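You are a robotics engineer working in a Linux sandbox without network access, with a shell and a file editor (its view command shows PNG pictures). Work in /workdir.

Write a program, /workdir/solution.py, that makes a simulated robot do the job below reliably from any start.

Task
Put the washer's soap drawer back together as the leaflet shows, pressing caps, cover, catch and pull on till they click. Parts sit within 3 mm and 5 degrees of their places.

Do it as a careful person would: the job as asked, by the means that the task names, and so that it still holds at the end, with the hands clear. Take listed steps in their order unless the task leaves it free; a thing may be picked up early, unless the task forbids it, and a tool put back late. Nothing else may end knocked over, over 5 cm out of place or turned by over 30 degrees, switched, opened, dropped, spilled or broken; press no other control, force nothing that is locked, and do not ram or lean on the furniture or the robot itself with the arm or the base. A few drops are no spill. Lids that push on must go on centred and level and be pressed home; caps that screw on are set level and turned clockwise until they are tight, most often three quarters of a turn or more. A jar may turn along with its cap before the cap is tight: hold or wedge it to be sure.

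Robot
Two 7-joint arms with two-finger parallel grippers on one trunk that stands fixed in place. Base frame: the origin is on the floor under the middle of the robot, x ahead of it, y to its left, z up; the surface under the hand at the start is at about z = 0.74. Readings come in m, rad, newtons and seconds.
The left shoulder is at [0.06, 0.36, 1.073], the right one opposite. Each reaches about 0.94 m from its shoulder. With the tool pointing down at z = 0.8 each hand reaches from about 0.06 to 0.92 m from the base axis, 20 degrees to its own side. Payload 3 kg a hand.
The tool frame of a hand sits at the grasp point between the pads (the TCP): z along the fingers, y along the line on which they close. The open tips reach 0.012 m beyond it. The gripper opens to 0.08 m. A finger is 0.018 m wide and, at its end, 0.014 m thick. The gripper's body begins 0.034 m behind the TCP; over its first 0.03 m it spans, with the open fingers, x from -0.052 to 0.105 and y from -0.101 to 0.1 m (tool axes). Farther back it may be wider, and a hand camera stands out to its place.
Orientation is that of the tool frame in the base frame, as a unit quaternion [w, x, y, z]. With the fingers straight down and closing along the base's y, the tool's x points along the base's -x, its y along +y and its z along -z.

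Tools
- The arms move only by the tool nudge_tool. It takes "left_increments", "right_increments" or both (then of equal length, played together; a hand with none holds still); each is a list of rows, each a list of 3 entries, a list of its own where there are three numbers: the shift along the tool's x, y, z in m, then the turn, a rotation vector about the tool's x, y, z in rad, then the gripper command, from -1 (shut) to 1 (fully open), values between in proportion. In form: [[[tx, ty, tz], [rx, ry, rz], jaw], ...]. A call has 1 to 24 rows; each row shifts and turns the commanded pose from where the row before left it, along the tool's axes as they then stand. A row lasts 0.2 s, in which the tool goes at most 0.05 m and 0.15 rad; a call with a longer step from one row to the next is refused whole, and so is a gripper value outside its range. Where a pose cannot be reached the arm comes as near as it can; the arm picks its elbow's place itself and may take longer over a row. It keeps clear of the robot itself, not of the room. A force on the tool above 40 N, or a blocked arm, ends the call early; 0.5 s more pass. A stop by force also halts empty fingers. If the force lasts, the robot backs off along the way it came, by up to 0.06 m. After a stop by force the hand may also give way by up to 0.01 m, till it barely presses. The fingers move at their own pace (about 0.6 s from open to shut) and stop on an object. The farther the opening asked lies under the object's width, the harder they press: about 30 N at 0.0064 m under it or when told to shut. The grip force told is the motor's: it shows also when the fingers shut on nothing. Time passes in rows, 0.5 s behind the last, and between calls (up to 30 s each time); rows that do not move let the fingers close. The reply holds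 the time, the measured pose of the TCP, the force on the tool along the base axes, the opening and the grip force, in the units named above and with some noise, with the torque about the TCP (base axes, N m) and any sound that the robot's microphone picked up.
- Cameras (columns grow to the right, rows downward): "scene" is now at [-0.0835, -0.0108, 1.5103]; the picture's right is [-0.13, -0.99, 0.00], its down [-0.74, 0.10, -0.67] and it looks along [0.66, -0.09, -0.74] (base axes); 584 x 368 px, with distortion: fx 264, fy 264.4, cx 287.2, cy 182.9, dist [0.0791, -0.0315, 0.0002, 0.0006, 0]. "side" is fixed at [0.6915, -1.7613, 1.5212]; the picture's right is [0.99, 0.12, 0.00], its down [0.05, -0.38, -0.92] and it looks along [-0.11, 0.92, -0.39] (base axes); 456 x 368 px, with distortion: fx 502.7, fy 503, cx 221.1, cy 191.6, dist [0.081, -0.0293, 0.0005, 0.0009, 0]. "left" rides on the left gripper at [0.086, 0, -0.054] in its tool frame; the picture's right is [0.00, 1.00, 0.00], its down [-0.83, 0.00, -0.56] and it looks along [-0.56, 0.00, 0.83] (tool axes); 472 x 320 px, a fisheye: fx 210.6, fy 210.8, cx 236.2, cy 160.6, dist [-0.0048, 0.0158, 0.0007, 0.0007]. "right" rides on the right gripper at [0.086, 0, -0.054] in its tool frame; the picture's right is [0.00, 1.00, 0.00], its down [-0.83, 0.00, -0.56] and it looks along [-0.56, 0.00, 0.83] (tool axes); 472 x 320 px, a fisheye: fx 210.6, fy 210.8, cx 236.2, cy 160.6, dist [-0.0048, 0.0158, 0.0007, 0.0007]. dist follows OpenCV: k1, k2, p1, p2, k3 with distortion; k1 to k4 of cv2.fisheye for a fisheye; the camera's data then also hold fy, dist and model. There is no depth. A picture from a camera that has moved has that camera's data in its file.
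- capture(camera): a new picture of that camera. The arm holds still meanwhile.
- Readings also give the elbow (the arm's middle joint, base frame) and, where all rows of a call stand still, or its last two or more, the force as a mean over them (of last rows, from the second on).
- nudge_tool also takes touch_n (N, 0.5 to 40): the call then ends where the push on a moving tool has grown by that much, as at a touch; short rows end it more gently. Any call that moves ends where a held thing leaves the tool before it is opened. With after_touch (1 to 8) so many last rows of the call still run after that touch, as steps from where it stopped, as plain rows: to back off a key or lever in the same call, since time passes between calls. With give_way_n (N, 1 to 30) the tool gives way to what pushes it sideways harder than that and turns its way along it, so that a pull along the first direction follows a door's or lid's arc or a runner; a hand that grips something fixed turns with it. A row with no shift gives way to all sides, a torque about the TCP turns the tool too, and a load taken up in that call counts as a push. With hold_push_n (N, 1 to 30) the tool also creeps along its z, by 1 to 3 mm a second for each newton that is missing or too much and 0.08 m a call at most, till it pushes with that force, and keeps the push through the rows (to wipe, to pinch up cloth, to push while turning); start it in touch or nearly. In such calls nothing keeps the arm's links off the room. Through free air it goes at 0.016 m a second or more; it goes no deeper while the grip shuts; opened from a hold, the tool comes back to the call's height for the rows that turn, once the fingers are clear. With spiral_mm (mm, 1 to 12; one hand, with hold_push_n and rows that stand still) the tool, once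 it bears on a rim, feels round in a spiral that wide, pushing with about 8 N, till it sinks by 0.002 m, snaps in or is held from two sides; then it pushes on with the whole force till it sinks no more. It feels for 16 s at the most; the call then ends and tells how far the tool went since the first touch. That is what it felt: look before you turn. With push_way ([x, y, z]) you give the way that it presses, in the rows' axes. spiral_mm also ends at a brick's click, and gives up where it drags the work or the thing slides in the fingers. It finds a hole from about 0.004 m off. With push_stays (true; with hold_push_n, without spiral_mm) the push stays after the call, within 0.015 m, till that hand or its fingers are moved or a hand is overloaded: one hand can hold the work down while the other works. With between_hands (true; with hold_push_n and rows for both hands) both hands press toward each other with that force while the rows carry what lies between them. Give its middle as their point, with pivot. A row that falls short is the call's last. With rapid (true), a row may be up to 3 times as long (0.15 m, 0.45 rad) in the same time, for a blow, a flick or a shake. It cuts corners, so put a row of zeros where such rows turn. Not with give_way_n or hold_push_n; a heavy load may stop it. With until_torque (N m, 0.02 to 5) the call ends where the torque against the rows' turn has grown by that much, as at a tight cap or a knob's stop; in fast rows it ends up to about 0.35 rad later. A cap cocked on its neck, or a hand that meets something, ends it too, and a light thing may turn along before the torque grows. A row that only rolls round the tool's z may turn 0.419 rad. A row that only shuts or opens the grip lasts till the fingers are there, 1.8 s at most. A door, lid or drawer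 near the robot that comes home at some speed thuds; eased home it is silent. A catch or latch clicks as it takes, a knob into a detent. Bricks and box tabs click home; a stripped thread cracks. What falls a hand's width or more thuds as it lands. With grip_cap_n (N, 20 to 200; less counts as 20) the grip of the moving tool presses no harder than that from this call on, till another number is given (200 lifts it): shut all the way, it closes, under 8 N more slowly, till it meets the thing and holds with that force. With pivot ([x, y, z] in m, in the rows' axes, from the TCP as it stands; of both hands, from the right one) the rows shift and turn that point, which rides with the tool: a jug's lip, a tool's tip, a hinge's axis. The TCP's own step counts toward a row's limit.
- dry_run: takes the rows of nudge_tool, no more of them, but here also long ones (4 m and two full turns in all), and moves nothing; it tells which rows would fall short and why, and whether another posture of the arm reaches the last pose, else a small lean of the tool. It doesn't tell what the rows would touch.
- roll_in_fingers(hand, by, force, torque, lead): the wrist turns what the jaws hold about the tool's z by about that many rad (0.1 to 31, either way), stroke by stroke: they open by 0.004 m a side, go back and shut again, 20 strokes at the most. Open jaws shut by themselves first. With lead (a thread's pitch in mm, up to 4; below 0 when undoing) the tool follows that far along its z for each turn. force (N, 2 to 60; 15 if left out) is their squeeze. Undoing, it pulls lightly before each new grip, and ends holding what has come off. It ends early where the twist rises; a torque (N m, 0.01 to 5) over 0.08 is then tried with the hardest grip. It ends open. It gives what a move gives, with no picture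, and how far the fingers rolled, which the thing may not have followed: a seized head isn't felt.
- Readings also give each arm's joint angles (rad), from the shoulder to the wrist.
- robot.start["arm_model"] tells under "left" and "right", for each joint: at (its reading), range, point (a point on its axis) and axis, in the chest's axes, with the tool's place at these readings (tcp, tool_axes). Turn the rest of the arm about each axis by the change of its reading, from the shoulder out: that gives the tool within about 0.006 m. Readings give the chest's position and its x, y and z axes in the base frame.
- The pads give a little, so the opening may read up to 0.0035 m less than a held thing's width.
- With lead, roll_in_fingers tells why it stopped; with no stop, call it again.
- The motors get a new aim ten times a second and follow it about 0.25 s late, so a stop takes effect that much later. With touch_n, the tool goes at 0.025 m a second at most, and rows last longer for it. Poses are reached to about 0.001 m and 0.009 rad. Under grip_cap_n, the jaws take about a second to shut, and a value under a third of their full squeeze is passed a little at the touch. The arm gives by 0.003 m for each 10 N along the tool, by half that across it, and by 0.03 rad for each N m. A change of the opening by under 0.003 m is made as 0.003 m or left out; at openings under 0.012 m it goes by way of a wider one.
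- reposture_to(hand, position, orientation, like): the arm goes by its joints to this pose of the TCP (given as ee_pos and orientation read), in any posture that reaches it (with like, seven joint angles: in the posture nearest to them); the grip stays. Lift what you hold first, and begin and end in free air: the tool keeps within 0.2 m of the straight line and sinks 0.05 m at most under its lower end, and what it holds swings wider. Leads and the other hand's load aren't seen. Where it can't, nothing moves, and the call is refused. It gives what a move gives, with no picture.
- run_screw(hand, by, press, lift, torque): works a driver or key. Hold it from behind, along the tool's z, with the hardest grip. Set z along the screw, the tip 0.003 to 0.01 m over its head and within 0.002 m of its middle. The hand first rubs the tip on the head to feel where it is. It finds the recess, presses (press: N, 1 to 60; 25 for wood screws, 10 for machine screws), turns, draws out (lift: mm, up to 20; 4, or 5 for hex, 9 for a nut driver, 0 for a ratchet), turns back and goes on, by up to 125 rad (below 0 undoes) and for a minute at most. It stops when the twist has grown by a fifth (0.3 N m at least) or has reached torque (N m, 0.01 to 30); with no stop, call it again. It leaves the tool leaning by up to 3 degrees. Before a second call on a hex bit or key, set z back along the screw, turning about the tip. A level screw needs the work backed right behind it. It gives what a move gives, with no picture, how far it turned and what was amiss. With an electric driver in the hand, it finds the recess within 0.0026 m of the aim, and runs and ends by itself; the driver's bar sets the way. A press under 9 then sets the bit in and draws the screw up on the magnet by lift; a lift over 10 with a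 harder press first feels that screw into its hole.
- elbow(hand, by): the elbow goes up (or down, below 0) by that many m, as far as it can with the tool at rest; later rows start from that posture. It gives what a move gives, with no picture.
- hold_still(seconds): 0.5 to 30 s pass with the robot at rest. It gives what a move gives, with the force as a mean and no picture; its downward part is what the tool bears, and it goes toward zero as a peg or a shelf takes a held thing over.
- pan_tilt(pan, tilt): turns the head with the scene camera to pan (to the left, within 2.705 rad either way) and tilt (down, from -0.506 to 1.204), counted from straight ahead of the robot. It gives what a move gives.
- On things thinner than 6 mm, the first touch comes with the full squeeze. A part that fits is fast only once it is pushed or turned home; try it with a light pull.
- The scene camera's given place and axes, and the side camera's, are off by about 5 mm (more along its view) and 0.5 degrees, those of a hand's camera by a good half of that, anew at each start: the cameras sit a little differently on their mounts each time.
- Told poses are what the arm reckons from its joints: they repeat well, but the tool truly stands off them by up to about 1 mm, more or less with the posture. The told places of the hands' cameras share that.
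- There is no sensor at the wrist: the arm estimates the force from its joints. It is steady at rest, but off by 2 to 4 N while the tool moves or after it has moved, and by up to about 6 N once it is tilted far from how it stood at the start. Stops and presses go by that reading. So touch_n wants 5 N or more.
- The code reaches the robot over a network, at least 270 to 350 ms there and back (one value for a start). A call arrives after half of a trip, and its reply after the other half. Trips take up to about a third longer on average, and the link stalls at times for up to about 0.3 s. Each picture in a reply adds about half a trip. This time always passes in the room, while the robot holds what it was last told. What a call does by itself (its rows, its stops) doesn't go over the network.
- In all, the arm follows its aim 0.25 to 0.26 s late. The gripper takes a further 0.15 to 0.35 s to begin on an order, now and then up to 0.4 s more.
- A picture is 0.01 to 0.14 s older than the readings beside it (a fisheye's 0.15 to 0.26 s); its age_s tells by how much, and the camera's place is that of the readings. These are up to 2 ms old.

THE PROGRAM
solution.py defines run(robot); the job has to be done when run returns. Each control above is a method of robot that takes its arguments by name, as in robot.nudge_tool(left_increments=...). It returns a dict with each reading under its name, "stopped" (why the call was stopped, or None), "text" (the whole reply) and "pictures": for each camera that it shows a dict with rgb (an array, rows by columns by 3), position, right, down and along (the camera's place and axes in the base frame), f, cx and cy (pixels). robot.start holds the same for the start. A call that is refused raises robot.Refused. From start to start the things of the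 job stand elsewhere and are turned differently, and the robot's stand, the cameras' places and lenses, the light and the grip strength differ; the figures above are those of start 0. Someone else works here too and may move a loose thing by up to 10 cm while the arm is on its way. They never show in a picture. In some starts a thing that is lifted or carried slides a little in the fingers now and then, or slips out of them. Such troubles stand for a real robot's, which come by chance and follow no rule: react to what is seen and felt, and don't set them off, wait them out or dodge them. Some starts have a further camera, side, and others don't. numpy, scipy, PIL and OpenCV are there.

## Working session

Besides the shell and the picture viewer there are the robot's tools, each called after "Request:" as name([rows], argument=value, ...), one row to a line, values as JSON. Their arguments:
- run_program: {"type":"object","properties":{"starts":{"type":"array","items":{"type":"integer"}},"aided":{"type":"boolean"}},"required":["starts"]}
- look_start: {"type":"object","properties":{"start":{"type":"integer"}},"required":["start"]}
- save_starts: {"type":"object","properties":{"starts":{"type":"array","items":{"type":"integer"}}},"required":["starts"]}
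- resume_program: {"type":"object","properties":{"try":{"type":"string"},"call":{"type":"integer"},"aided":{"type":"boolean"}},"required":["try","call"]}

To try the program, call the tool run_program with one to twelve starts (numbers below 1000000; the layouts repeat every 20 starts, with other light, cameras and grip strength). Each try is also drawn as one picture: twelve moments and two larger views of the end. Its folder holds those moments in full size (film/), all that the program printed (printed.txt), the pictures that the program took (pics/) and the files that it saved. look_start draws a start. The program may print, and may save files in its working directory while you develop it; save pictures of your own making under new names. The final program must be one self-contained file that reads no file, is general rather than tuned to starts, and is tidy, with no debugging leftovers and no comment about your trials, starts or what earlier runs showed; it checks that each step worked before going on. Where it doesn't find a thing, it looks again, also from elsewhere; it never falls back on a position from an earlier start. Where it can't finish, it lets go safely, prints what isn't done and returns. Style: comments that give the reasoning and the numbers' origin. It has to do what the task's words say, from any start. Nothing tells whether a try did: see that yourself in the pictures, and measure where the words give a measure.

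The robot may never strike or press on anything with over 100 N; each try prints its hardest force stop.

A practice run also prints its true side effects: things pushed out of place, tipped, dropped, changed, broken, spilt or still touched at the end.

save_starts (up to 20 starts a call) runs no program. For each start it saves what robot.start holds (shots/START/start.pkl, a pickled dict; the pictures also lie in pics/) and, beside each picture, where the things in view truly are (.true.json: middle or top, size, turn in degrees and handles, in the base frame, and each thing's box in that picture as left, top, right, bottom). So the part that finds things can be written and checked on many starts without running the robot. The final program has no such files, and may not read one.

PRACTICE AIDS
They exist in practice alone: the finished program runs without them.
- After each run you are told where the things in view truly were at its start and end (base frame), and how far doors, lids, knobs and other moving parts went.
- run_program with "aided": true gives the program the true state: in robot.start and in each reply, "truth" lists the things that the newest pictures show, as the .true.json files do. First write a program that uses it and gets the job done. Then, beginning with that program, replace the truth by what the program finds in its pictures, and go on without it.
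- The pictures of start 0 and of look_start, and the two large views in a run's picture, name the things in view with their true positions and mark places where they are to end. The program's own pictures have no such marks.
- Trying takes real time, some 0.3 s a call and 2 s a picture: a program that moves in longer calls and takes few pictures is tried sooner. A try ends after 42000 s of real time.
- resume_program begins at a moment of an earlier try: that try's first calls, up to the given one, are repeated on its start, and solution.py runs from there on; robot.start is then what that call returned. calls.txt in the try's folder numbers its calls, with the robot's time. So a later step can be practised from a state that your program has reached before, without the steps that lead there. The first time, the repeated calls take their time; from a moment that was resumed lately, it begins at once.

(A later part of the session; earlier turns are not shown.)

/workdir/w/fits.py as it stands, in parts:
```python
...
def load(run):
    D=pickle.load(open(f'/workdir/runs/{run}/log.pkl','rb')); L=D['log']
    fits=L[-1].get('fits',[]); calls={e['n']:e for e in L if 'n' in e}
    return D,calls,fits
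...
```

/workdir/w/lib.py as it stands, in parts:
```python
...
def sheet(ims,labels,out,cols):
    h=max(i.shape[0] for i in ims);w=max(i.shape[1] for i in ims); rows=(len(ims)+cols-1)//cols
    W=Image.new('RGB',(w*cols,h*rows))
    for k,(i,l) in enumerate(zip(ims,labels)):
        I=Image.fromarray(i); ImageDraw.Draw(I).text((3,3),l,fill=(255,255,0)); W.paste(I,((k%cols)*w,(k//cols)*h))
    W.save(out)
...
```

```bash
cd /workdir; cat src/f_move.py src/h_plan.py
```

```text
# ----------------------------------------------------------------------------
# Moving the hands through what is known of the room.
# ----------------------------------------------------------------------------

ROW = 0.2                   # seconds
FAR = 30 * MM               # more room than this is not told apart
EASE = 0.06                 # rad that a planned posture keeps from the joints' ends


class Trouble(Exception):
    """Something did not go as planned: look again and start the step anew."""


def other(hand):
    return HANDS[hand == "left"]


def raised(T, by):
    return shift(z=by) @ T


def between(A, B, share):
    step = step_between(A, B) * share
    return A @ shift(*step[:3]) @ turn(*step[3:])


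class Hands:
    """Both arms, what they hold, and the things that they have to keep clear of."""

    def __init__(self, robot):
        self.robot, self.state = robot, robot.start
        chest = pose(self.state["chest position"], np.array(self.state["chest axes"]).T)
        self.arms = {hand: Arm(self.state["arm_model"][hand], chest) for hand in HANDS}
        self.asked = dict.fromkeys(HANDS, WIDEST)
        self.held = dict.fromkeys(HANDS)                # (name, the tool's pose in the part's frame)
        self.things = {}                                # poses of what stands in the room
        self.table = 0.74
        self.mounts = {hand: np.eye(4) for hand in HANDS}

    def tool(self, hand):
        w, *xyz = self.state[hand + "_orientation"]
        return pose(self.state[hand + "_ee_pos"], Rotation.from_quat([*xyz, w]).as_matrix())

    def joints(self, hand):
        return np.array(self.state[hand + "_joint angles"])

    def opening(self, hand):
        return self.state[hand + "_opening"]

    def force(self, hand):
        return np.array(self.state[hand + "_ft_force"])

    def picture(self, hand):
        shot = self.robot.capture(camera=hand)["pictures"][hand]
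        picture = Picture(shot, hand, self.mounts)
        picture.hands = [(CHIN, picture.tool), (fingers(self.opening(hand)), picture.tool),
                         *self.solids(self.tool(other(hand)), self.opening(other(hand)))]
        return picture

    def home(self, hand):
        """High up beside the arm's own shoulder, out of the other arm's way."""
        return shift(0.42, 1.6 * self.arms[hand].shoulder[1], self.table + 0.28) @ DOWN

    # -- room ----------------------------------------------------------------

    def solids(self, T, opening, held=None):
        """The shapes and poses of a hand at T with what it holds."""
        load = [(shape_of(held[0]), T @ inv(held[1]))] if held else []
        return [(PALM, T), (fingers(opening), T)] + load

    def room(self, solids, but=(), things=None):
        """The least gap between these solids and the things on the table."""
        things = self.things if things is None else things
        return min([FAR] + [gap(shape, T, shape_of(name), B, FAR) for shape, T in solids
                            for name, B in things.items() if name not in but])

    def height(self, solids):
        return min(apply(T, shape.corners)[:, 2].min() for shape, T in solids) - self.table

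    def link_room(self, hand, q):
        """The least gap between the arm's links and the table or the leaflet."""
        balls = self.arms[hand].balls(q).reshape(-1, 3)
        gaps = [balls[:, 2].min() - self.table]
        if "leaflet" in self.things:
            gaps.append(SHAPES["leaflet"].distance(apply(inv(self.things["leaflet"]), balls)).min())
        return min(gaps) - LINK

    def stance(self, hand):
        return self.joints(hand), self.solids(self.tool(hand), self.opening(hand), self.held[hand])

    def arm_room(self, hand, stance, others):
        """The least gap between the two arms, each given as (posture, solids)."""
        balls = [self.arms[h].balls(q)[0] for h, (q, _) in ((hand, stance), (other(hand), others))]
        gaps = [np.linalg.norm(balls[0][:, None] - balls[1], axis=2).min() - 2 * LINK]
        for solids, middles in ((stance[1], balls[1]), (others[1], balls[0])):
            gaps += [shape.distance(apply(inv(T), middles)).min() - LINK for shape, T in solids]
        return min(gaps + [gap(a, A, b, B, FAR) for a, A in stance[1] for b, B in others[1]])

    # -- moves ---------------------------------------------------------------

    def play(self, hand, steps, **guard):
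        """Sends steps as rows; True if the robot stopped before their end."""
        jaw = float(np.clip(2 * self.asked[hand] / WIDEST - 1, -1, 1))
        rows = [[[float(v) for v in step[:3]], [float(v) for v in step[3:]], jaw] for step in steps]
        for first in range(0, len(rows), 24):
            self.state = self.robot.nudge_tool(**{hand + "_increments": rows[first:first + 24]}, **guard)
            if self.state["stopped"]:
                return True
        return False

    def steps(self, poses, speed):
        """Even steps through the poses; the turn's pace goes with the speed (m/s)."""
        spin = min(0.14, 5 * speed * ROW)
        spans = [apart(A, B) for A, B in zip(poses, poses[1:])]
        marks = np.cumsum([0] + [max(far / (speed * ROW), angle / spin, 1e-6) for far, angle in spans])
        at = np.interp(np.linspace(0, marks[-1], int(marks[-1]) + 2), marks, np.arange(len(poses)))
        legs = np.minimum(at.astype(int), len(poses) - 2)
        path = [between(poses[leg], poses[leg + 1], a - leg) for leg, a in zip(legs, at)]
        return [step_between(A, B) for A, B in zip(path, path[1:])]

    def line(self, hand, goal, speed=0.06, **guard):
        return self.play(hand, self.steps([self.tool(hand), goal], speed), **guard)

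    def settle(self, hand, goal, within=0.4 * MM):
        """Takes out what the arm is short of a pose in free air."""
        for _ in range(3):
            far, angle = apart(self.tool(hand), goal)
            if far < within and angle < 8 * within:
                return
            if self.line(hand, goal):
                raise Trouble("the hand met something")
        if apart(self.tool(hand), goal)[0] > within + 3 * MM:
            raise Trouble("the hand fell short of its goal")

    def jaws(self, hand, opening):
        self.asked[hand] = opening
        self.play(hand, [np.zeros(6)])

    def ways(self, hand, goal):
        """Paths to a pose as (postures, poses), the plainest first.

        Between its ends a path follows even turns of the joints, which keeps them in range.
        """
        arm, start, held = self.arms[hand], self.tool(hand), self.held[hand]
        lows = [self.height(self.solids(T, WIDEST, held)) for T in (start, goal)]
        for level, by_home in ((0, False), (0.09, False), (0.16, False), (0.09, True), (0.16, True)):
            up, down = (np.linspace(0, max(0, level - low), 2 + int(max(0, level - low) / 0.015)) for low in lows)
            up, down = [raised(start, z) for z in up], [raised(goal, z) for z in down[::-1]]
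            q_up, _ = arm.solve(up, self.joints(hand))
            q_end, _ = arm.solve(goal)
            q_down, room = arm.solve(down, q_end[0])
            if room.min() < 0:
                continue
            stops = [q_up[-1], *(arm.solve(self.home(hand))[0] if by_home else []), q_down[0]]
            q = np.vstack([np.linspace(a, b, 3 + int(np.abs(b - a).max() / 0.05))[1:]
                           for a, b in zip(stops, stops[1:])])
            yield np.vstack([q_up, q, q_down]), up + list(arm.frames(q)[0]) + down

    def clear_way(self, hand, goal, others):
        """The first path that keeps 15 mm from everything, or as much as its ends do."""
        def gaps(q, T):
            solids = self.solids(T, self.opening(hand), self.held[hand])
            return (min(self.room(solids), self.height(solids), self.link_room(hand, q)),
                    self.arm_room(hand, (q, solids), others))

        for postures, poses in self.ways(hand, goal):
            need = np.minimum(np.minimum(gaps(postures[0], poses[0]), gaps(postures[-1], goal)) - 1 * MM,
                              (15 * MM, 25 * MM))
            if need[1] > -5 * MM and all(np.all(gaps(q, T) >= need) for q, T in zip(postures, poses)):
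                return poses
        return None

    def park(self, hand):
        if apart(self.tool(hand), self.home(hand))[0] > 0.02:
            self.follow(hand, self.clear_way(hand, self.home(hand), self.stance(other(hand))))

    def travel(self, hand, goal, within=2 * MM):
        """Goes to a pose through free air, after the other hand has made way."""
        self.park(other(hand))
        self.follow(hand, self.clear_way(hand, goal, self.stance(other(hand))))
        self.settle(hand, goal, within)

    def follow(self, hand, poses):
        if poses is None:
            raise Trouble("no clear way")
        if self.play(hand, self.steps(poses, 0.15 if self.held[hand] else 0.2)):
            raise Trouble("stopped on the way")


# ----------------------------------------------------------------------------
# Choosing grasps, and places to put a part down for a new grasp.
# ----------------------------------------------------------------------------

# Where each part belongs (mm): on which part, and where in that part's frame.
SEATS = {"divider": ("body", (0, 0, 4)), "green": ("body", (31, 31, 4)), "gate": ("body", (-31, -31, 4)),
         "insert": ("body", (-42.5, 31, 4)), "cap1": ("insert", (-28.1, 0, 11.5)), "cap2": ("body", (75, 31, 15.5)),
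         "cover": ("insert", (0, 0, 34.6)), "catch": ("body", (-92.3, -31, 35.5)),
         "panel": ("body", (130.5, 0, 0)), "pull": ("panel", (19.3, 0, 21.7))}
HOVER = 57 * MM             # a part waits with its foot this high: 5 mm over the body's rim

# How many turns about its upright axis leave a part looking the same.
FOLD = {"insert": 1, "panel": 1, "cap": 12}

# Where the pads' middle may go (mm), along which axis they close, and how thick the part is there.
PINCHES = {"divider": [((x, 0, 38), 1, 3.6) for x in (0, 55, -55, 95, -95)],
           "green": [((0, 0, 43), 0, 3.6)], "gate": [((0, 0, 52), 0, 3.6)],
           "insert": [((20.1, 0, 28.5), 0, 3.2)], "cap": [((0, 0, 20), 1, 18)],
           "cover": [((0, 0, 20.5), 1, 7)], "catch": [((0, 0, 19), 1, 20), ((0, 0, 19), 0, 30)],
           "panel": [((0, 0, 64), 0, 20)], "pull": [((0, 0, 22), 0, 17)]}


def twins(name):
    count = FOLD.get(kind(name), 2)
    return [turn(z=2 * np.pi * i / count) for i in range(count)]


@lru_cache(None)
def grasps(part):
    """All grasps of a part: the tool's poses in its frame, the widths, and what speaks against each."""
    poses, widths, costs = [], [], []
    for rank, (point, axis, width) in enumerate(PINCHES[part]):
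        for y in (np.eye(3)[axis], -np.eye(3)[axis]):
            z = np.eye(3)[0] if axis == 2 else -np.eye(3)[2]
            for pitch in np.arange(-180, 180, 5):
                for back in (0, 4, 8):
                    poses.append(pose(np.array(point) * MM, np.c_[np.cross(y, z), y, z])
                                 @ turn(y=pitch * DEG) @ shift(z=-PAD - back * MM))
                    widths.append(width * MM)
                    costs.append(0.5 * rank + 0.15 * back)
    return np.array(poses), np.array(widths), np.array(costs)


class Carry:
    """One move of a part: which hand takes it how, and the pose in which it lets it go."""

    def __init__(self, hand, grasp, width, start, opening, end, final):
        self.hand, self.grasp, self.width, self.start = hand, grasp, width, start
        self.opening, self.end, self.final = opening, end, final


class Planner:
    def __init__(self, hands):
        self.hands = hands

    def seat(self, name):
        base, place = SEATS[name]
        return self.hands.things[base] @ shift(*np.array(place) * MM)

    def effort(self, hand, tools):
        """How awkward these poses of the tool are: infinite where it is out of reach or in the table."""
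        hands, efforts = self.hands, np.full(len(tools), np.inf)
        lows = [(tools[:, 2, :3] @ shape.corners.T).min(1) + tools[:, 2, 3] - hands.table
                for shape in (PALM, fingers(40 * MM))]
        some = np.flatnonzero((lows[0] > 5 * MM) & (lows[1] > 1.5 * MM))
        if len(some):
            q, room = hands.arms[hand].solve(tools[some])
            lean = np.arccos(np.clip(-tools[some, 2, 2], -1, 1))
            low = hands.arms[hand].balls(q)[:, :, 2].min(1) - LINK - hands.table
            efforts[some] = np.where((room > EASE) & (low > 0.01), 3 * lean + 4 * np.maximum(0.4 - room, 0), np.inf)
        return efforts

    def opening(self, hand, name, T, grasp, width, plays=(12, 8, 5, 3)):
        """The widest opening with which the hand comes down to this grasp freely, or None."""
        hands, tool, things = self.hands, T @ grasp, {**self.hands.things, name: T}
        lifts = (0, 0.015, 0.03, 0.06, 0.1)
        if (min(hands.room([(PALM, raised(tool, z))], things=things) for z in lifts) < 4 * MM
                or hands.link_room(hand, hands.arms[hand].solve(tool)[0]) < 0.01):
            return None
        for play in plays:
            opening = min(width + 2 * play * MM, WIDEST)
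            solids = [[(fingers(opening), raised(tool, z))] for z in lifts[:3]]
            if all(hands.room(s, things=things) > 1.2 * MM for s in solids):
                return opening
        return None

    def efforts(self, hand, name, poses):
        """For each grasp, the least effort among these poses of the part, and which pose that is."""
        table = np.array([self.effort(hand, T @ grasps(kind(name))[0]) for T in poses])
        return table

    def carries(self, name, start, ends, final):
        """The feasible ways to carry a part from a pose to one of several, the easiest first."""
        poses, widths, costs = grasps(kind(name))
        starts, found = [start @ twin for twin in twins(name)], []
        for hand in HANDS:
            picks = np.array([self.effort(hand, T @ poses) for T in starts])
            some = np.flatnonzero(np.isfinite(picks).any(0))
            if len(some):
                puts = np.array([self.effort(hand, T @ poses[some]) + extra for T, extra in ends])
                total = picks[:, None, some] + puts[None] + costs[some]
                found += [(total[i, j, k], hand, some[k], i, j) for i, j, k in np.argwhere(np.isfinite(total))]
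        known = {}
        for _, hand, k, i, j in sorted(found):
            for key, T, plays in (((hand, k, "start", i), starts[i], (12, 8, 5, 3)), ((hand, k, "end", j), ends[j][0], (3,))):
                if key not in known:
                    known[key] = self.opening(hand, name, T, poses[k], widths[k], plays)
                if known[key] is None:
                    break
            else:
                yield Carry(hand, poses[k], widths[k], starts[i], known[hand, k, "start", i], ends[j][0], final)

    def direct(self, name, start):
        seat = self.seat(name)
        if name == "pull":
            seat = raised(seat, 37 * MM)
        if start[2, 2] < 0.9:
            return None
        ends = [(seat @ twin, 0) for twin in twins(name)[::3 if kind(name) == "cap" else 1]]
        return next(self.carries(name, start, ends, True), None)

    def spots(self, name):
        """Free places on the table that both hands reach, the best first."""
        hands, shape = self.hands, shape_of(name)
        grid = np.array([(x, y, hands.table + 0.01) for x in np.arange(0.38, 0.67, 0.02)
                         for y in np.arange(-0.3, 0.31, 0.02)])
        free = np.min([shape_of(n).distance(apply(inv(T), grid)) for n, T in hands.things.items() if n != name], 0)
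        free -= np.linalg.norm((shape.hi - shape.lo)[:2]) / 2
        merit = np.minimum(free, 0.12) - 0.2 * np.hypot(grid[:, 0] - 0.48, 0.7 * grid[:, 1])
        merit[free < 0.03] = -np.inf
        for _ in range(3):
            if np.isfinite(merit.max()):
                spot = grid[np.argmax(merit)]
                merit[np.linalg.norm(grid - spot, axis=1) < 0.15] = -np.inf
                yield spot

    def resting(self, name, spot, R):
        """The pose of a part, turned by R, that touches the table under a spot."""
        shape = shape_of(name)
        return shift(*spot[:2] - apply(R, shape.middle)[:2], self.hands.table - apply(R, shape.corners)[:, 2].min()) @ R

    def relays(self, name, start, upright):
        """Carries to a free spot, with the pose in which the part then comes to rest."""
        level = np.eye(4) if upright else pose(rotation=start[:3, :3])
        tilts = (0, 5, -5, 10, -10, 15, -15) if upright and start[2, 2] < 0.9 else (0,)
        for spot in self.spots(name):
            options = [(turn(z=yaw * DEG) @ level, tilt) for yaw in range(0, 360, 30) for tilt in tilts]
            ends = [(self.resting(name, spot, R @ turn(y=tilt * DEG)), 0.1 * abs(tilt)) for R, tilt in options]
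            tried = set()
            for carry in self.carries(name, start, ends, False):
                j = next(j for j, (T, _) in enumerate(ends) if T is carry.end)
                if j // len(tilts) not in tried:
                    tried.add(j // len(tilts))
                    yield carry, self.resting(name, spot, options[j][0])

    def plan(self, name, start, moves):
        """The first carry of a way to the part's seat in so many carries."""
        if moves == 1:
            return self.direct(name, start)
        for carry, rest in self.relays(name, start, upright=moves == 2):
            if self.plan(name, rest, moves - 1):
                return carry
        return None

    def next_carry(self, name):
        for moves in (1, 2, 3):
            carry = self.plan(name, self.hands.things[name], moves)
            if carry:
                return carry
        raise Trouble("no grasp within reach")
```

```bash
cd /workdir; cat src/i_look.py src/j_job.py; for f in dlog dtrace x_aided x_survey build t3 t4 layouts lib fits; do echo "#### $f"; cat w/$f.py; done
```

```text
# ----------------------------------------------------------------------------
# Looking: where the things are, and how a part lies in the fingers.
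# ----------------------------------------------------------------------------

STANDING = (15, 15, 0.7, 0.3, 0.3, 10)      # how far a pose may be off, in mm and degrees
LEANING = (15, 15, 4, 3, 3, 10)             # the thin plates lean in the rack
IN_HAND = (4, 0.5, 4, 0.7, 6, 0.7)          # between the pads a part slides and swings, no more


class Eyes:
    def __init__(self, hands):
        self.hands, self.things = hands, hands.things
        self.fitted = {}                    # poses in the body's frame of the parts that are in it

    def note(self, name, T):
        self.things[name] = T
        if name == "body":
            self.things.update({part: T @ place for part, place in self.fitted.items()})

    def guess(self, name, T=None):
        T = self.things[name] if T is None else T
        return Guess(name, T, LEANING if name in ("divider", "green", "gate") else STANDING)

    def fit(self, guesses, pictures, **how):
        names = [guess.name for guess in guesses]
        around = [(shape_of(name), T) for name, T in self.things.items() if name not in names]
        adjust(guesses, pictures, [around + picture.hands for picture in pictures], **how)

    def visible(self, eye, points, but):
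        """The share of these points that neither a thing nor the working hand hides from an eye."""
        seen = np.ones(len(points), bool)
        for shape, T in but:
            seen &= shape.first_hit(apply(inv(T), eye), apply(inv(T), points)) > 0.99
        return seen.mean()

    def go_to_view(self, hand, name, T, heading, slopes, distance, beside=False, either=True):
        """Brings a camera to look at a part, as near to that heading (or its opposite) as is clear."""
        hands, shape = self.hands, shape_of(name)
        target, points = apply(T, shape.middle), apply(T, shape.wire[::max(1, len(shape.wire) // 60)])
        others = hands.stance(other(hand)) if beside else None
        screens = [(shape_of(n), B) for n, B in self.things.items() if n != name] + (others[1][:2] if beside else [])
        # The lens is wide: the part may be off to one side of the picture.
        options = [(off, slope, far, aside) for off in np.arange(-180, 180, 15) * DEG for slope in slopes
                   for far in distance + np.array([0, 0.05, 0.1]) for aside in ((0, 30, -30) if beside else (0,))]
        tools = np.array([viewpoint(target, heading + off, slope * DEG, far, aside * DEG)
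                          for off, slope, far, aside in options])
        postures, rooms = hands.arms[hand].solve(tools)
        costs = [(4 * np.sin(off) ** 2 if either else abs(off)) + 0.02 * abs(slope - slopes[0]) + 8 * far
                 + 0.01 * abs(aside) + 0.1 * abs(q[6] - hands.joints(hand)[6]) + 2 * max(0, 0.3 - room)
                 + 3 * (1 - self.visible((tool @ LENS)[:3, 3], points, screens)) if room > EASE else np.inf
                 for (off, slope, far, aside), tool, q, room in zip(options, tools, postures, rooms)]
        for i in np.argsort(costs)[:np.isfinite(costs).sum()]:
            solids = hands.solids(tools[i], hands.opening(hand))
            if min(hands.room(solids), hands.height(solids), hands.link_room(hand, postures[i])) < 25 * MM:
                continue
            if not beside:
                hands.travel(hand, tools[i], 10 * MM)
                return True
            if hands.arm_room(hand, (postures[i], solids), others) >= FAR:
                poses = hands.clear_way(hand, tools[i], others)
                if poses:
                    self.last_view = options[i]
                    hands.follow(hand, poses)
                    return True
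        return False

    def calibrate(self, hand):
        """Finds how a camera sits on its hand: from three sides, the body must be in one place."""
        hands, body = self.hands, self.things["body"]
        out = body[:3, 3] - hands.arms[hand].shoulder
        pictures = []
        for side, slopes in ((-80, (60, 45)), (0, (85, 70, 55)), (80, (60, 45))):
            if self.go_to_view(hand, "body", body, np.arctan2(out[1], out[0]) + side * DEG, slopes, 0.2, either=False):
                pictures.append(hands.picture(hand))
        guess = Guess("body", body, (15, 15, 2, 0.1, 0.1, 10))
        self.fit([guess], pictures, reaches=(8, 8, 5, 5, 3, 3, 2, 2), mount=hand)
        self.note("body", guess.T)
        return guess


# ----------------------------------------------------------------------------
# The job.
# ----------------------------------------------------------------------------

PRESSED = ("cap", "cover", "catch", "pull")


class Job:
    def __init__(self, robot):
        self.hands = Hands(robot)
        self.things = self.hands.things
        self.eyes, self.planner = Eyes(self.hands), Planner(self.hands)

    def lower(self, hand, by, touch=6, speed=0.025):
        """Goes straight down till the hand has gone that far or meets something."""
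        return self.hands.line(hand, raised(self.hands.tool(hand), -by), speed, touch_n=touch)

    def lift(self, hand, by, speed=0.06):
        if self.hands.line(hand, raised(self.hands.tool(hand), by), speed):
            raise Trouble("something held the hand down")

    def pick(self, name, carry):
        hands, eyes, hand = self.hands, self.eyes, carry.hand
        T = carry.start
        tool = T @ carry.grasp
        hands.asked[hand] = WIDEST
        pictures = []
        across = np.arctan2(tool[1, 1], tool[0, 1])
        if eyes.go_to_view(hand, name, T, across, (50, 65), 0.13 + 0.3 * np.ptp(shape_of(name).corners, axis=0).max()):
            pictures.append(hands.picture(hand))
        guess = eyes.guess(name, T)
        eyes.fit([guess], pictures)
        top = apply(T, shape_of(name).corners)[:, 2].max() - hands.table
        above = top + 15 * MM - hands.height([(fingers(WIDEST), tool)])
        hands.travel(hand, raised(guess.T @ carry.grasp, above))
        pictures.append(hands.picture(hand))
        eyes.fit([guess], pictures, reaches=(5, 3, 2, 2))
        self.things[name] = guess.T
        tool = guess.T @ carry.grasp
        hands.jaws(hand, carry.opening)
        hands.settle(hand, raised(tool, above), 1 * MM)
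        if self.lower(hand, above):
            self.lift(hand, above)
            raise Trouble("the fingers met something")
        hands.settle(hand, tool, 0.6 * MM)
        grasp = inv(guess.T) @ hands.tool(hand)
        hands.jaws(hand, 0)
        if not -4 * MM < hands.opening(hand) - carry.width < 2 * MM:
            hands.jaws(hand, carry.opening)
            self.lift(hand, above)
            raise Trouble("the grasp missed")
        # The pads centre the part between them and square it up.
        off = step_between(carry.grasp, grasp) * [1, 0, 1, 0, 1, 0]
        hands.held[hand] = name, nudged(carry.grasp, off)
        del self.things[name]
        self.lift(hand, 0.03)

    def release(self, hand, carry, T):
        hands = self.hands
        name = hands.held[hand][0]
        hands.jaws(hand, max(carry.width + 6 * MM, 13 * MM))
        hands.held[hand], self.things[name] = None, T
        self.lift(hand, 0.055)

    def put_down(self, name, carry):
        hands, hand = self.hands, carry.hand
        hands.travel(hand, raised(carry.end @ hands.held[hand][1], 15 * MM), 1 * MM)
        self.lower(hand, 12 * MM)
        self.lower(hand, 6 * MM, touch=5, speed=0.005)
        T = carry.end
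        if T[2, 2] > 0.9:
            T = self.planner.resting(name, T[:3, 3], turn(z=np.arctan2(-T[0, 1], T[1, 1])))
        self.release(hand, carry, T)

    def align(self, name, carry):
        """Holds a part just over its seat, going by two cameras that see both it and the body."""
        hands, eyes, hand = self.hands, self.eyes, carry.hand
        place = inv(self.things["body"]) @ carry.end
        wait = raised(place, HOVER - place[2, 3])
        hands.travel(hand, self.things["body"] @ wait @ hands.held[hand][1], 1 * MM)
        tool = hands.tool(hand)
        hands.asked[other(hand)] = WIDEST
        watched = eyes.go_to_view(other(hand), name, self.things["body"] @ wait, np.arctan2(tool[1, 1], tool[0, 1]),
                                  (30, 40, 22), 0.2, beside=True)
        for _ in range(3):
            pictures = [hands.picture(h) for h in (hand, other(hand))[:1 + watched]]
            tool = pictures[0].tool
            part = Guess(name, tool @ inv(hands.held[hand][1]), IN_HAND, tool)
            body = eyes.guess("body")
            eyes.fit([part, body], pictures, slack=(0.2, 2))
            eyes.note("body", body.T)
            hands.held[hand] = name, inv(part.T) @ tool
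            miss = np.abs(apply(part.T, part.shape.corners) - apply(body.T @ wait, part.shape.corners))[:, :2].max()
            if miss < 0.6 * MM:
                break
            hands.line(hand, hands.tool(hand) @ inv(tool) @ body.T @ wait @ hands.held[hand][1])
        return place, (inv(body.T) @ part.T)[2, 3] - place[2, 3]

    def insert(self, name, carry):
        hands, hand = self.hands, carry.hand
        place, depth = self.align(name, carry)
        z = hands.tool(hand)[2, 3]
        if name != "pull":
            self.lower(hand, depth + 6 * MM, touch=8, speed=0.015)
            if kind(name) in PRESSED:
                self.lower(hand, 15 * MM, touch=25, speed=0.01)
        self.eyes.fitted[name] = inv(self.things["body"]) @ self.planner.seat(name)
        self.release(hand, carry, self.planner.seat(name))

    def press(self, name):
        hands = self.hands
        T = self.things[name]
        top = T @ shift(3 * MM * (name == "pull"), 0, shape_of(name).hi[2] + TIP)
        tools = np.array([top @ turn(z=yaw * DEG) @ DOWN for yaw in (0, 180, 90, 270)])
        options = [(e, hand, i) for hand in HANDS for i, e in enumerate(self.planner.effort(hand, tools))
                   if np.isfinite(e) and hands.room(hands.solids(tools[i], 0), but=[name]) > 1 * MM]
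        _, hand, i = min(options)
        hands.asked[hand] = 0
        hands.travel(hand, raised(tools[i], 20 * MM), 1 * MM)
        self.lower(hand, 30 * MM, touch=28, speed=0.01)
        self.lift(hand, 0.04)

    def step(self, name):
        for _ in range(4):
            carry = self.planner.next_carry(name)
            self.pick(name, carry)
            if carry.final:
                self.insert(name, carry)
                if kind(name) in PRESSED:
                    self.press(name)
                return
            self.put_down(name, carry)
#### dlog
import pickle, time, traceback
np.set_printoptions(precision=2,suppress=True,linewidth=200)
S6=np.array([1e3,1e3,1e3,57.3,57.3,57.3])
NAMES={'white dispenser body':'body','long grey divider':'divider','short green divider':'green','orange liquid gate':'gate','light blue softener insert':'insert','white front panel':'panel','purple siphon cap':'cap','light blue softener cover':'cover','red release catch':'catch','silver drawer pull':'pull','wooden drying rack':'rack','leaflet':'leaflet'}
def true_pose(t):
    n=NAMES[t['name']]; R=turn(z=t['yaw']*DEG)
    if n=='cap' and t['tilt']>45: R=R@turn(y=-np.pi/2)
    return shift(*t['centre'])@R@shift(*-SHAPES[n].middle)
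_out=open('out.txt','w')
def say(*a): print(*a,file=_out,flush=True)
class Spy:
    """passes calls on and logs them"""
    def __init__(s,r): s.r=r; s.start=r.start; s.Refused=r.Refused; s.log=[]; s.n=0; s.tag=''; s.truth=list(r.start.get('truth',[])); s.last=r.start
    def __getattr__(s,name):
        f=getattr(s.r,name)
        def call(**kw):
            out=f(**kw); s.n+=1
            e={'n':s.n,'call':name,'kw':kw,'tag':s.tag,'out':out}
            if name=='capture':
                e['opening']=s.last.get(kw['camera']+'_opening'); s.truth=out.get('truth',[])
            elif 'time' in out and 'left_opening' in out: s.last=out
            s.log.append(e)
            if out.get('heard'): say(f'  [{s.n}] heard',out['heard'])
            if out.get('stopped') and 'as much as was asked' not in out['stopped']: say(f'  [{s.n}] STOP',out['stopped'][:200])
            if 'short' in out['text']: say(f'  [{s.n}] SHORT',[l for l in out['text'].split('\n') if 'short' in l])
            return out
        return call
    def save(s): pickle.dump({'start':s.start,'log':s.log},open('log.pkl','wb'))
#### dtrace
def _wrap(cls,name,after):
    f=getattr(cls,name)
    def g(self,*a,**k):
        r=f(self,*a,**k); after(self,r,*a,**k); return r
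    setattr(cls,name,g)
_fits=[]
def _after_fit(self,r,guesses,pictures,**how):
    spy=self.hands.robot
    for g in guesses:
        say(f'  [{spy.n}] fit',g.name,'moved',step_between(g.prior,g.T)*S6,'sup',g.support,g.count.astype(int))
    names=[g.name for g in guesses]
    _fits.append(dict(n=spy.n,guesses=[(g.name,g.prior,g.T,g.root) for g in guesses],pics=[(p.n,p.hand,p.camera.copy(),p.tool) for p in pictures],things=dict(self.things),mounts=dict(self.hands.mounts),how=how))
_wrap(Eyes,'fit',_after_fit)
def _after_pic(self,r,hand): r.n=self.robot.n
_wrap(Hands,'picture',_after_pic)
def _after_lower(self,r,hand,by,touch=6,speed=0):
    h=self.hands; held=h.held[hand]; T=h.tool(hand)
    P=inv(self.things['body'])@(T@inv(held[1]) if held else T@shift(z=TIP))
    say(f'  [{h.robot.n}] lower {by*1e3:.1f} touch {touch} ->',r,'at',P[:3,3]*1e3,'F',h.force(hand),'open',h.opening(hand))
_wrap(Job,'lower',_after_lower)
def _after_jaws(self,r,hand,o): say(f'  [{self.robot.n}] jaws {o*1e3:.0f} ->',self.opening(hand),self.state[hand+'_grasp_force'],self.force(hand))
_wrap(Hands,'jaws',_after_jaws)
def _after_plan(self,c,name):
    lean=lambda T:round(np.arcsin((T@c.grasp)[2,0])/DEG)
    say(f'[{self.hands.robot.n}] {name}: {c.hand} pitch {lean(c.start)}>{lean(c.end)} final {c.final} open {c.opening*1e3:.0f} t={time.time()-T0:.0f}')
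_wrap(Planner,'next_carry',_after_plan)
T0=time.time()

def _after_view(self,r,hand,name,T,heading,slopes,distance,beside=False,either=True):
    if beside: say('  observer',r,np.array(self.last_view)*[57.3,1,1,1] if r else '')
_wrap(Eyes,'go_to_view',_after_view)
#### x_aided
def truths(spy,job,names=None):
    caps=0
    for t in spy.truth:
        n=NAMES.get(t['name'])
        if n is None: continue
        T=true_pose(t)
        if n=='cap':
            n=next((c for c in('cap1','cap2') if c in job.things and np.linalg.norm(job.things[c][:3,3]-T[:3,3])<0.02),None) or next((c for c in('cap1','cap2') if c not in job.things),None)
        if n and n not in job.things: job.things[n]=T
def run(robot):
    spy=Spy(robot); job=Job(spy); h=job.hands
    try:
        truths(spy,job)
        h.things.setdefault('leaflet',shift(0.95,h.things['body'][1,3]*.7,0.74)@turn(z=-np.pi/2))
        for hand in HANDS:
            job.eyes.calibrate(hand); truths(spy,job); say('mount',step_between(np.eye(4),h.mounts[hand])*S6,job.things['body'][2,3])
        for name in SEATS:
            job.step(name)
            hand=HANDS[0]
        for hand in HANDS:
            h.asked[hand]=WIDEST
            B=job.things['body']
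            job.eyes.go_to_view(hand,'body',B,np.arctan2(B[1,0],B[0,0])+np.pi/2,(45,),0.22); h.picture(hand)
            h.travel(hand,h.home(hand))
        say('done',time.time()-T0)
    except Exception: say(traceback.format_exc())
    spy.log.append({'fits':_fits}); spy.save()
#### x_survey
def run(robot):
    spy=Spy(robot); h=Hands(spy)
    try:
        truth={}
        def pic(hand,tag):
            spy.tag=tag; h.picture(hand)
            for t in spy.truth:
                if t['name'] in NAMES: truth[NAMES[t['name']]]=true_pose(t)
            q,room=h.arms[hand].solve(h.tool(hand)); say(tag,hand,h.joints(hand),(h.joints(hand)-q[0]),round(time.time()-t0))
        t0=time.time()
        for hand,spots in (('left',((0.42,0.42),(0.65,0.42),(0.65,0.13),(0.42,0.13))),('right',((0.42,-0.5),(0.65,-0.5),(0.65,-0.18),(0.42,-0.18)))):
            for x,y in spots:
                h.travel(hand,viewpoint(np.array([x,y,h.table+0.3]),0,65*DEG,0),within=5*MM); pic(hand,'survey')
            h.things={k:v for k,v in truth.items()}
            B=truth['body']; c=B[:3,3]+[0,0,0.03]
            out=c-h.arms[hand].shoulder; az=np.arctan2(out[1],out[0])
            for a,sl in ((-80,65),(0,80),(80,65)):
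                T=viewpoint(c,az+a*DEG,sl*DEG,0.24)
                if h.arms[hand].solve(T)[1][0]>EASE:
                    h.travel(hand,T,within=5*MM); pic(hand,'cal')
            h.travel(hand,h.home(hand),within=10*MM)
    except Exception: print(traceback.format_exc())
    spy.save()
#### build
"""python3 w/build.py [dev files...]: joins src into solution.py, with dev files appended"""
import glob,sys
s=''.join(open(f).read() for f in sorted(glob.glob('/workdir/src/[a-z]_*.py')))
for f in sys.argv[1:]: s+='\n\n'+open(f'/workdir/w/{f}.py').read()
compile(s,'solution.py','exec'); open('/workdir/solution.py','w').write(s); print(len(s.splitlines()),'lines')
#### t3
exec(open('/workdir/w/lib.py').read())
exec(open('/workdir/w/tr.py').read())
import time
class R: pass
for s in map(int,sys.argv[1:]):
    r=R(); r.start=pickle.load(open(f'shots/{s}/start.pkl','rb'))
    h=Hands(r); P=Planner(h); k=0
    for t in things(s):
        n=NAMES[t['name']]
        if n=='cap': k+=1; n+=str(k)
        h.things[n]=true_pose(t)
        if n=='divider': h.things[n][2,3]=t['foot_top_z'][0]+0.003*(t['tilt']>0)
    h.things.setdefault('leaflet',shift(0.97,h.things['body'][1,3]*.7,0.74)@turn(z=-np.pi/2))
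    out=[]
    for n in SEATS:
        t0=time.time(); txt=''
        for it in range(4):
            try: c=P.next_carry(n)
            except Trouble: txt+='FAIL'; break
            lean=lambda T:round(np.arcsin((T@c.grasp)[2,0])/DEG)
            txt+=f'{c.hand[0]}{lean(c.start) or ""}'+('' if c.final else f'>{lean(c.end)} ')
            if c.final: break
            E=c.end
            if E[2,2]>0.9: E=P.resting(n,E[:3,3],turn(z=np.arctan2(-E[0,1],E[1,1])))
            h.things[n]=E
        h.things[n]=P.seat(n)
        out.append(f'{n}:{txt}({time.time()-t0:.0f}s)')
    print(s,' '.join(out),flush=True)
#### t4
exec(open('/workdir/w/lib.py').read())
class R: pass
LAY=pickle.load(open('w/layouts.pkl','rb'))
for a in sys.argv[1:]:
    s,n=a.split(':'); s=int(s)
    r=R(); r.start=pickle.load(open(f'shots/{s}/start.pkl','rb'))
    h=Hands(r); P=Planner(h); h.things.update(LAY[s])
    for m in SEATS:
        if m==n: break
        h.things[m]=P.seat(m)
    T=h.things[n]; G,W,C=grasps(kind(n))
    print(a,T[:3,3],'near',[(m,round(gap(shape_of(n),T,shape_of(m),B,0.12)*1e3)) for m,B in h.things.items() if m!=n and gap(shape_of(n),T,shape_of(m),B,0.12)<0.12])
    for hand in HANDS:
        ok=0;free=0
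        for tw in twins(n):
            e=P.effort(hand,T@tw@G)
            for k in np.flatnonzero(np.isfinite(e)):
                ok+=1; free+=P.opening(hand,n,T@tw,G[k],W[k]) is not None
        print('  ',hand,'reach',ok,'free',free)
#### layouts
"""true layouts incl. leaflet, from shots and run logs"""
exec(open('/workdir/w/lib.py').read())
exec(open('/workdir/w/tr.py').read())
out={}
for s in range(20):
    th={};k=0
    for t in things(s):
        n=NAMES[t['name']]
        if n=='cap': k+=1; n+=str(k)
        th[n]=true_pose(t)
        if n=='divider': th[n][2,3]=t['foot_top_z'][0]+0.003*(t['tilt']>0)
    out[s]=th
for f in sorted(glob.glob('runs/0*/log.pkl')):
    D=pickle.load(open(f,'rb'))
    if not isinstance(D,dict): continue
    s=int(f.split('start')[1].split('/')[0])%20
    for e in D['log']:
        for t in e.get('out',{}).get('truth',[]) or []:
            if t['name'] in('leaflet','wooden drying rack'): out[s].setdefault(NAMES[t['name']],true_pose(t))
for s,th in out.items():
    if 'leaflet' not in th: print('no leaflet',s); th['leaflet']=shift(0.99,th['body'][1,3],0.74)@turn(z=-np.pi/2)
    else: print(s,th['leaflet'][:2,3],round(np.arctan2(th['leaflet'][1,0],th['leaflet'][0,0])/DEG),end=' | ')
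pickle.dump(out,open('w/layouts.pkl','wb'))
#### lib
import glob,sys,pickle,json
for _f in sorted(glob.glob('/workdir/src/[a-z]_*.py')):
    exec(compile(open(_f).read(),_f,'exec'))
from PIL import Image, ImageDraw
np.set_printoptions(precision=2,suppress=True,linewidth=200)
NAMES={'white dispenser body':'body','long grey divider':'divider','short green divider':'green','orange liquid gate':'gate','light blue softener insert':'insert','white front panel':'panel','purple siphon cap':'cap','light blue softener cover':'cover','red release catch':'catch','silver drawer pull':'pull','wooden drying rack':'rack','leaflet':'leaflet'}
def true_pose(t):
    n=NAMES[t['name']]; R=turn(z=t['yaw']*DEG)
    if n=='cap' and t['tilt']>45: R=R@turn(y=-np.pi/2)
    return shift(*t['centre'])@R@shift(*-SHAPES[n].middle)
def sheet(ims,labels,out,cols):
    h=max(i.shape[0] for i in ims);w=max(i.shape[1] for i in ims); rows=(len(ims)+cols-1)//cols
    W=Image.new('RGB',(w*cols,h*rows))
    for k,(i,l) in enumerate(zip(ims,labels)):
        I=Image.fromarray(i); ImageDraw.Draw(I).text((3,3),l,fill=(255,255,0)); W.paste(I,((k%cols)*w,(k//cols)*h))
    W.save(out)
def zoom(pic,centre,half,size,marks=()):
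    """crop round a pixel; marks: list of (pixels,colour)"""
    s=size/(2*half); M=np.array([[s,0,size/2-centre[0]*s],[0,s,size/2-centre[1]*s]])
    im=cv2.warpAffine(np.clip(pic.rgb,0,255).astype(np.uint8),M,(size,size),flags=cv2.INTER_CUBIC)
    for px,col in marks:
        for u in np.asarray(px)@M[:,:2].T+M[:,2]:
            if 0<=u[0]<size-1 and 0<=u[1]<size-1: cv2.circle(im,(int(u[0]*16),int(u[1]*16)),12,col,-1,cv2.LINE_AA,4)
    return im
def all_edges(shape,T,pic):
    eye=apply(inv(T),pic.camera[:3,3]); s=unit(eye-shape.points)
    f1,f2=np.sum(shape.face1*s,1),np.sum(shape.face2*s,1)
    k=((f1>0)!=(f2>0))|((f1>0)&(np.sum(shape.face1*shape.face2,1)<0.5))
    k&=shape.first_hit(eye,shape.points+5e-5*(shape.face1+shape.face2))>0.999
    return pic.project(apply(T,shape.points[k]))
#### fits
"""python3 w/fits.py RUN n1 n2 ...: overlay of the fits made after these calls"""
exec(open('/workdir/w/lib.py').read())
def load(run):
    D=pickle.load(open(f'/workdir/runs/{run}/log.pkl','rb')); L=D['log']
    fits=L[-1].get('fits',[]); calls={e['n']:e for e in L if 'n' in e}
    return D,calls,fits
def picture(calls,n,mounts):
    e=calls[n]; h=e['kw']['camera']; p=Picture(e['out']['pictures'][h],h,mounts); p.n=n
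    p.hands=[(CHIN,p.tool),(fingers(e['opening']),p.tool)]
    return p
def tile(p,items,c,half,size=460,dots=True):
    d=np.linalg.norm(c-p.camera[:3,3]); z=unit(c-p.camera[:3,3]); x=unit(-p.camera[:3,0]-z*(-p.camera[:3,0]@z)); y=np.cross(z,x)
    g=(np.arange(size)-size/2+.5)*2*half/size
    im=cv2.remap(p.rgb,p.project(c+g[None,:,None]*x+g[:,None,None]*y).astype(np.float32),None,cv2.INTER_CUBIC)
    lo,hi=np.percentile(im,[0.5,99.8]); im=np.clip((im-lo)/(hi-lo+1)*255,0,255).astype(np.uint8)
    for k,(n,T) in enumerate(items if dots else []):
        px=all_edges(shape_of(n),T,p)
        if not len(px): continue
        r=p.rays(px); r=r[r@z>0.1]; Q=p.camera[:3,3]+r*(d/(r@z))[:,None]-c
        for u in np.c_[Q@x,Q@y]*size/(2*half)+size/2-.5:
            if abs(u).max()<2000: cv2.circle(im,(int(u[0]*16),int(u[1]*16)),10,[(255,0,255),(255,255,0),(0,255,255)][k%3],-1,cv2.LINE_AA,4)
    return im
if __name__=='__main__':
    D,calls,fits=load(sys.argv[1]); ims=[];lab=[]
    for a in sys.argv[2:]:
        n,_,half=a.partition(':')
        f=[f for f in fits if f['n']==int(n)][-1]
        for pn,h,cam,tool in f['pics']:
            p=picture(calls,pn,f['mounts']); p.slip=inv(p.camera)@cam
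            name,_,T,_=f['guesses'][0]; sh=shape_of(name)
            ims.append(tile(p,[(g[0],g[2]) for g in f['guesses']],apply(T,sh.middle),float(half or 0)*MM or 0.03+0.6*np.max(sh.hi-sh.lo))); lab.append(f'{n} pic{pn} {h}')
    sheet(ims,lab,'w/m.png',4)
```

View /workdir/start0/pics/000_scene.png

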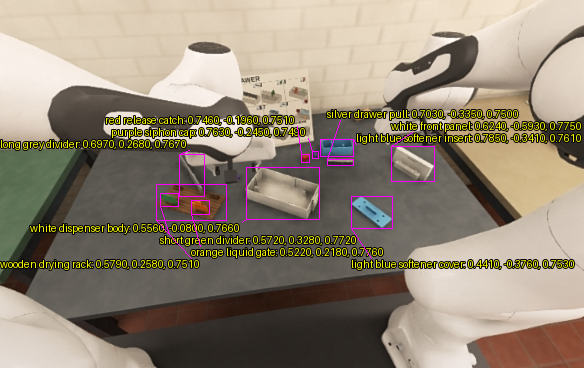

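```bash
cd /workdir; cat > w/sv.py <<'E'
"""python3 w/sv.py RUN [tag]: sheet of the pictures of a run"""
exec(open('/workdir/w/lib.py').read())
D=pickle.load(open(f'runs/{sys.argv[1]}/log.pkl','rb'))
tag=sys.argv[2] if len(sys.argv)>2 else 'survey'
es=[e for e in D['log'] if e.get('call')=='capture' and (e['tag']==tag or str(e['n']) in sys.argv[2:])]
sheet([np.asarray(e['out']['pictures'][e['kw']['camera']]['rgb'],np.uint8) for e in es],[str(e['n']) for e in es],'w/m.png',4 if len(es)>4 else 2)
E
python3 w/sv.py 009_start106; cat runs/009_start106/out.txt | tail -20; cat w/tr.py; python3 -c "
import pickle
D=pickle.load(open('runs/009_start106/log.pkl','rb'))
print([ (e['n'],e['call']) for e in D['log']][:50])
print(D['start']['truth'])
print(D['start'].keys())
"
```

```text
survey left [-0.02 -0.1  -0.12  2.43 -0.04  0.97 -0.11] [ 0.11 -0.   -0.11  0.   -0.01  0.    0.01] 3
survey left [-0.02  0.56 -0.09  1.49  0.04  1.25 -0.11] [ 0.07 -0.   -0.09  0.    0.05 -0.   -0.03] 5
survey left [0.3  0.68 0.03 1.29 0.03 1.31 0.31] [-0.02 -0.    0.03  0.   -0.02 -0.    0.01] 7
survey left [0.37 0.04 0.09 2.26 0.08 0.99 0.41] [-0.09  0.    0.09 -0.   -0.01  0.    0.  ] 10
cal left [ 0.25  0.34  0.16  2.03 -0.29  0.83 -1.2 ] [-0.16  0.    0.16 -0.   -0.07  0.01  0.05] 13
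cal left [ 0.4   0.6   0.02  1.54 -0.01  1.42  0.01] [-0.02 -0.    0.02  0.   -0.01 -0.    0.01] 16
cal left [ 0.57  0.33 -0.16  2.03  0.29  0.82  1.2 ] [ 0.15  0.   -0.16 -0.    0.07  0.01 -0.04] 19
survey right [-0.03 -0.06 -0.27  2.38 -0.07  0.98 -0.25] [ 0.27 -0.   -0.27 -0.   -0.02  0.    0.01] 25
survey right [-0.05  0.61 -0.2   1.43  0.08  1.27 -0.25] [ 0.15  0.01 -0.2  -0.    0.12  0.   -0.06] 28
survey right [ 0.3   0.63 -0.06  1.38  0.07  1.29  0.22] [ 0.05  0.   -0.06 -0.    0.04  0.   -0.02] 31
survey right [ 0.38 -0.02 -0.01  2.33  0.08  0.98  0.32] [ 0.01  0.   -0.01 -0.   -0.   -0.   -0.  ] 33
cal right [0.71 0.73 0.02 1.38 0.16 1.07 1.32] [-0.01  0.    0.01 -0.   -0.01  0.    0.01] 35
cal right [ 0.47  0.75  0.35  1.39 -0.44  1.1  -1.18] [-0.25  0.03  0.34 -0.01 -0.26  0.05  0.13] 39
import json,glob,pickle
def things(s):
    th={}
    for f in sorted(glob.glob(f'/workdir/shots/{s}/pics/*.true.json')):
        for t in json.load(open(f))['things']: th[(t['name'],tuple(t['centre']))]=t
    return [t for k,t in sorted(th.items())]
[(1, 'nudge_tool'), (2, 'capture'), (3, 'nudge_tool'), (4, 'capture'), (5, 'nudge_tool'), (6, 'capture'), (7, 'nudge_tool'), (8, 'capture'), (9, 'nudge_tool'), (10, 'capture'), (11, 'nudge_tool'), (12, 'capture'), (13, 'nudge_tool'), (14, 'capture'), (15, 'nudge_tool'), (16, 'nudge_tool'), (17, 'capture'), (18, 'nudge_tool'), (19, 'capture'), (20, 'nudge_tool'), (21, 'capture'), (22, 'nudge_tool'), (23, 'capture'), (24, 'nudge_tool'), (25, 'capture'), (26, 'nudge_tool'), (27, 'capture'), (28, 'nudge_tool')]
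[{'name': 'white dispenser body', 'centre': [0.61, 0.121, 0.766], 'size': [0.249, 0.125, 0.052], 'yaw': -17.0, 'tilt': 0, 'foot_top_z': [0.74, 0.792]}, {'name': 'long grey divider', 'centre': [0.542, 0.394, 0.763], 'size': [0.232, 0.015, 0.046], 'yaw': 83.0, 'tilt': 0, 'foot_top_z': [0.74, 0.786]}, {'name': 'short green divider', 'centre': [0.611, 0.443, 0.772], 'size': [0.004, 0.056, 0.051], 'yaw': 14.0, 'tilt': 0, 'foot_top_z': [0.746, 0.797]}, {'name': 'orange liquid gate', 'centre': [0.641, 0.327, 0.776], 'size': [0.004, 0.056, 0.06], 'yaw': 14.0, 'tilt': 1, 'foot_top_z': [0.745, 0.806]}, {'name': 'light blue softener insert', 'centre': [0.537, -0.253, 0.761], 'size': [0.132, 0.056, 0.042], 'yaw': -115.0, 'tilt': 0, 'foot_top_z': [0.74, 0.782]}, {'name': 'white front panel', 'centre': [0.614, -0.424, 0.775], 'size': [0.038, 0.15, 0.071], 'yaw': 179.0, 'tilt': 0, 'foot_top_z': [0.74, 0.811]}, {'name': 'purple siphon cap', 'centre': [0.773, 0.26, 0.749], 'size': [0.018, 0.018, 0.027], 'yaw': -63.0, 'tilt': 90, 'foot_top_z': [0.74, 0.758]}, {'name': 'purple siphon cap', 'centre': [0.794, 0.043, 0.749], 'size': [0.018, 0.018, 0.027], 'yaw': 67.0, 'tilt': 90, 'foot_top_z': [0.74, 0.758]}, {'name': 'light blue softener cover', 'centre': [0.734, -0.23, 0.753], 'size': [0.132, 0.055, 0.026], 'yaw': -119.0, 'tilt': 0, 'foot_top_z': [0.74, 0.766]}, {'name': 'red release catch', 'centre': [0.793, 0.111, 0.751], 'size': [0.03, 0.02, 0.022], 'yaw': -153.0, 'tilt': 0, 'foot_top_z': [0.74, 0.762]}, {'name': 'silver drawer pull', 'centre': [0.473, -0.082, 0.75], 'size': [0.017, 0.104, 0.02], 'yaw': 58.0, 'tilt': 0, 'foot_top_z': [0.74, 0.76]}, {'name': 'wooden drying rack', 'centre': [0.66, 0.394, 0.751], 'size': [0.22, 0.11, 0.022], 'yaw': -76.0, 'tilt': 0, 'foot_top_z': [0.74, 0.762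]}, {'name': 'leaflet', 'centre': [0.948, 0.098, 0.873], 'size': [0.42, 0.193, 0.265], 'yaw': -83.0, 'tilt': 0, 'foot_top_z': [0.74, 1.005]}]
dict_keys(['stopped', 'text', 'time', 'left_ee_pos', 'left_orientation', 'left_ft_force', 'left_moment', 'left_opening', 'left_grasp_force', 'left_joint angles', 'left_elbow', 'right_ee_pos', 'right_orientation', 'right_ft_force', 'right_moment', 'right_opening', 'right_grasp_force', 'right_joint angles', 'right_elbow', 'chest position', 'chest axes', 'truth', 'pictures', 'arm_model'])
```

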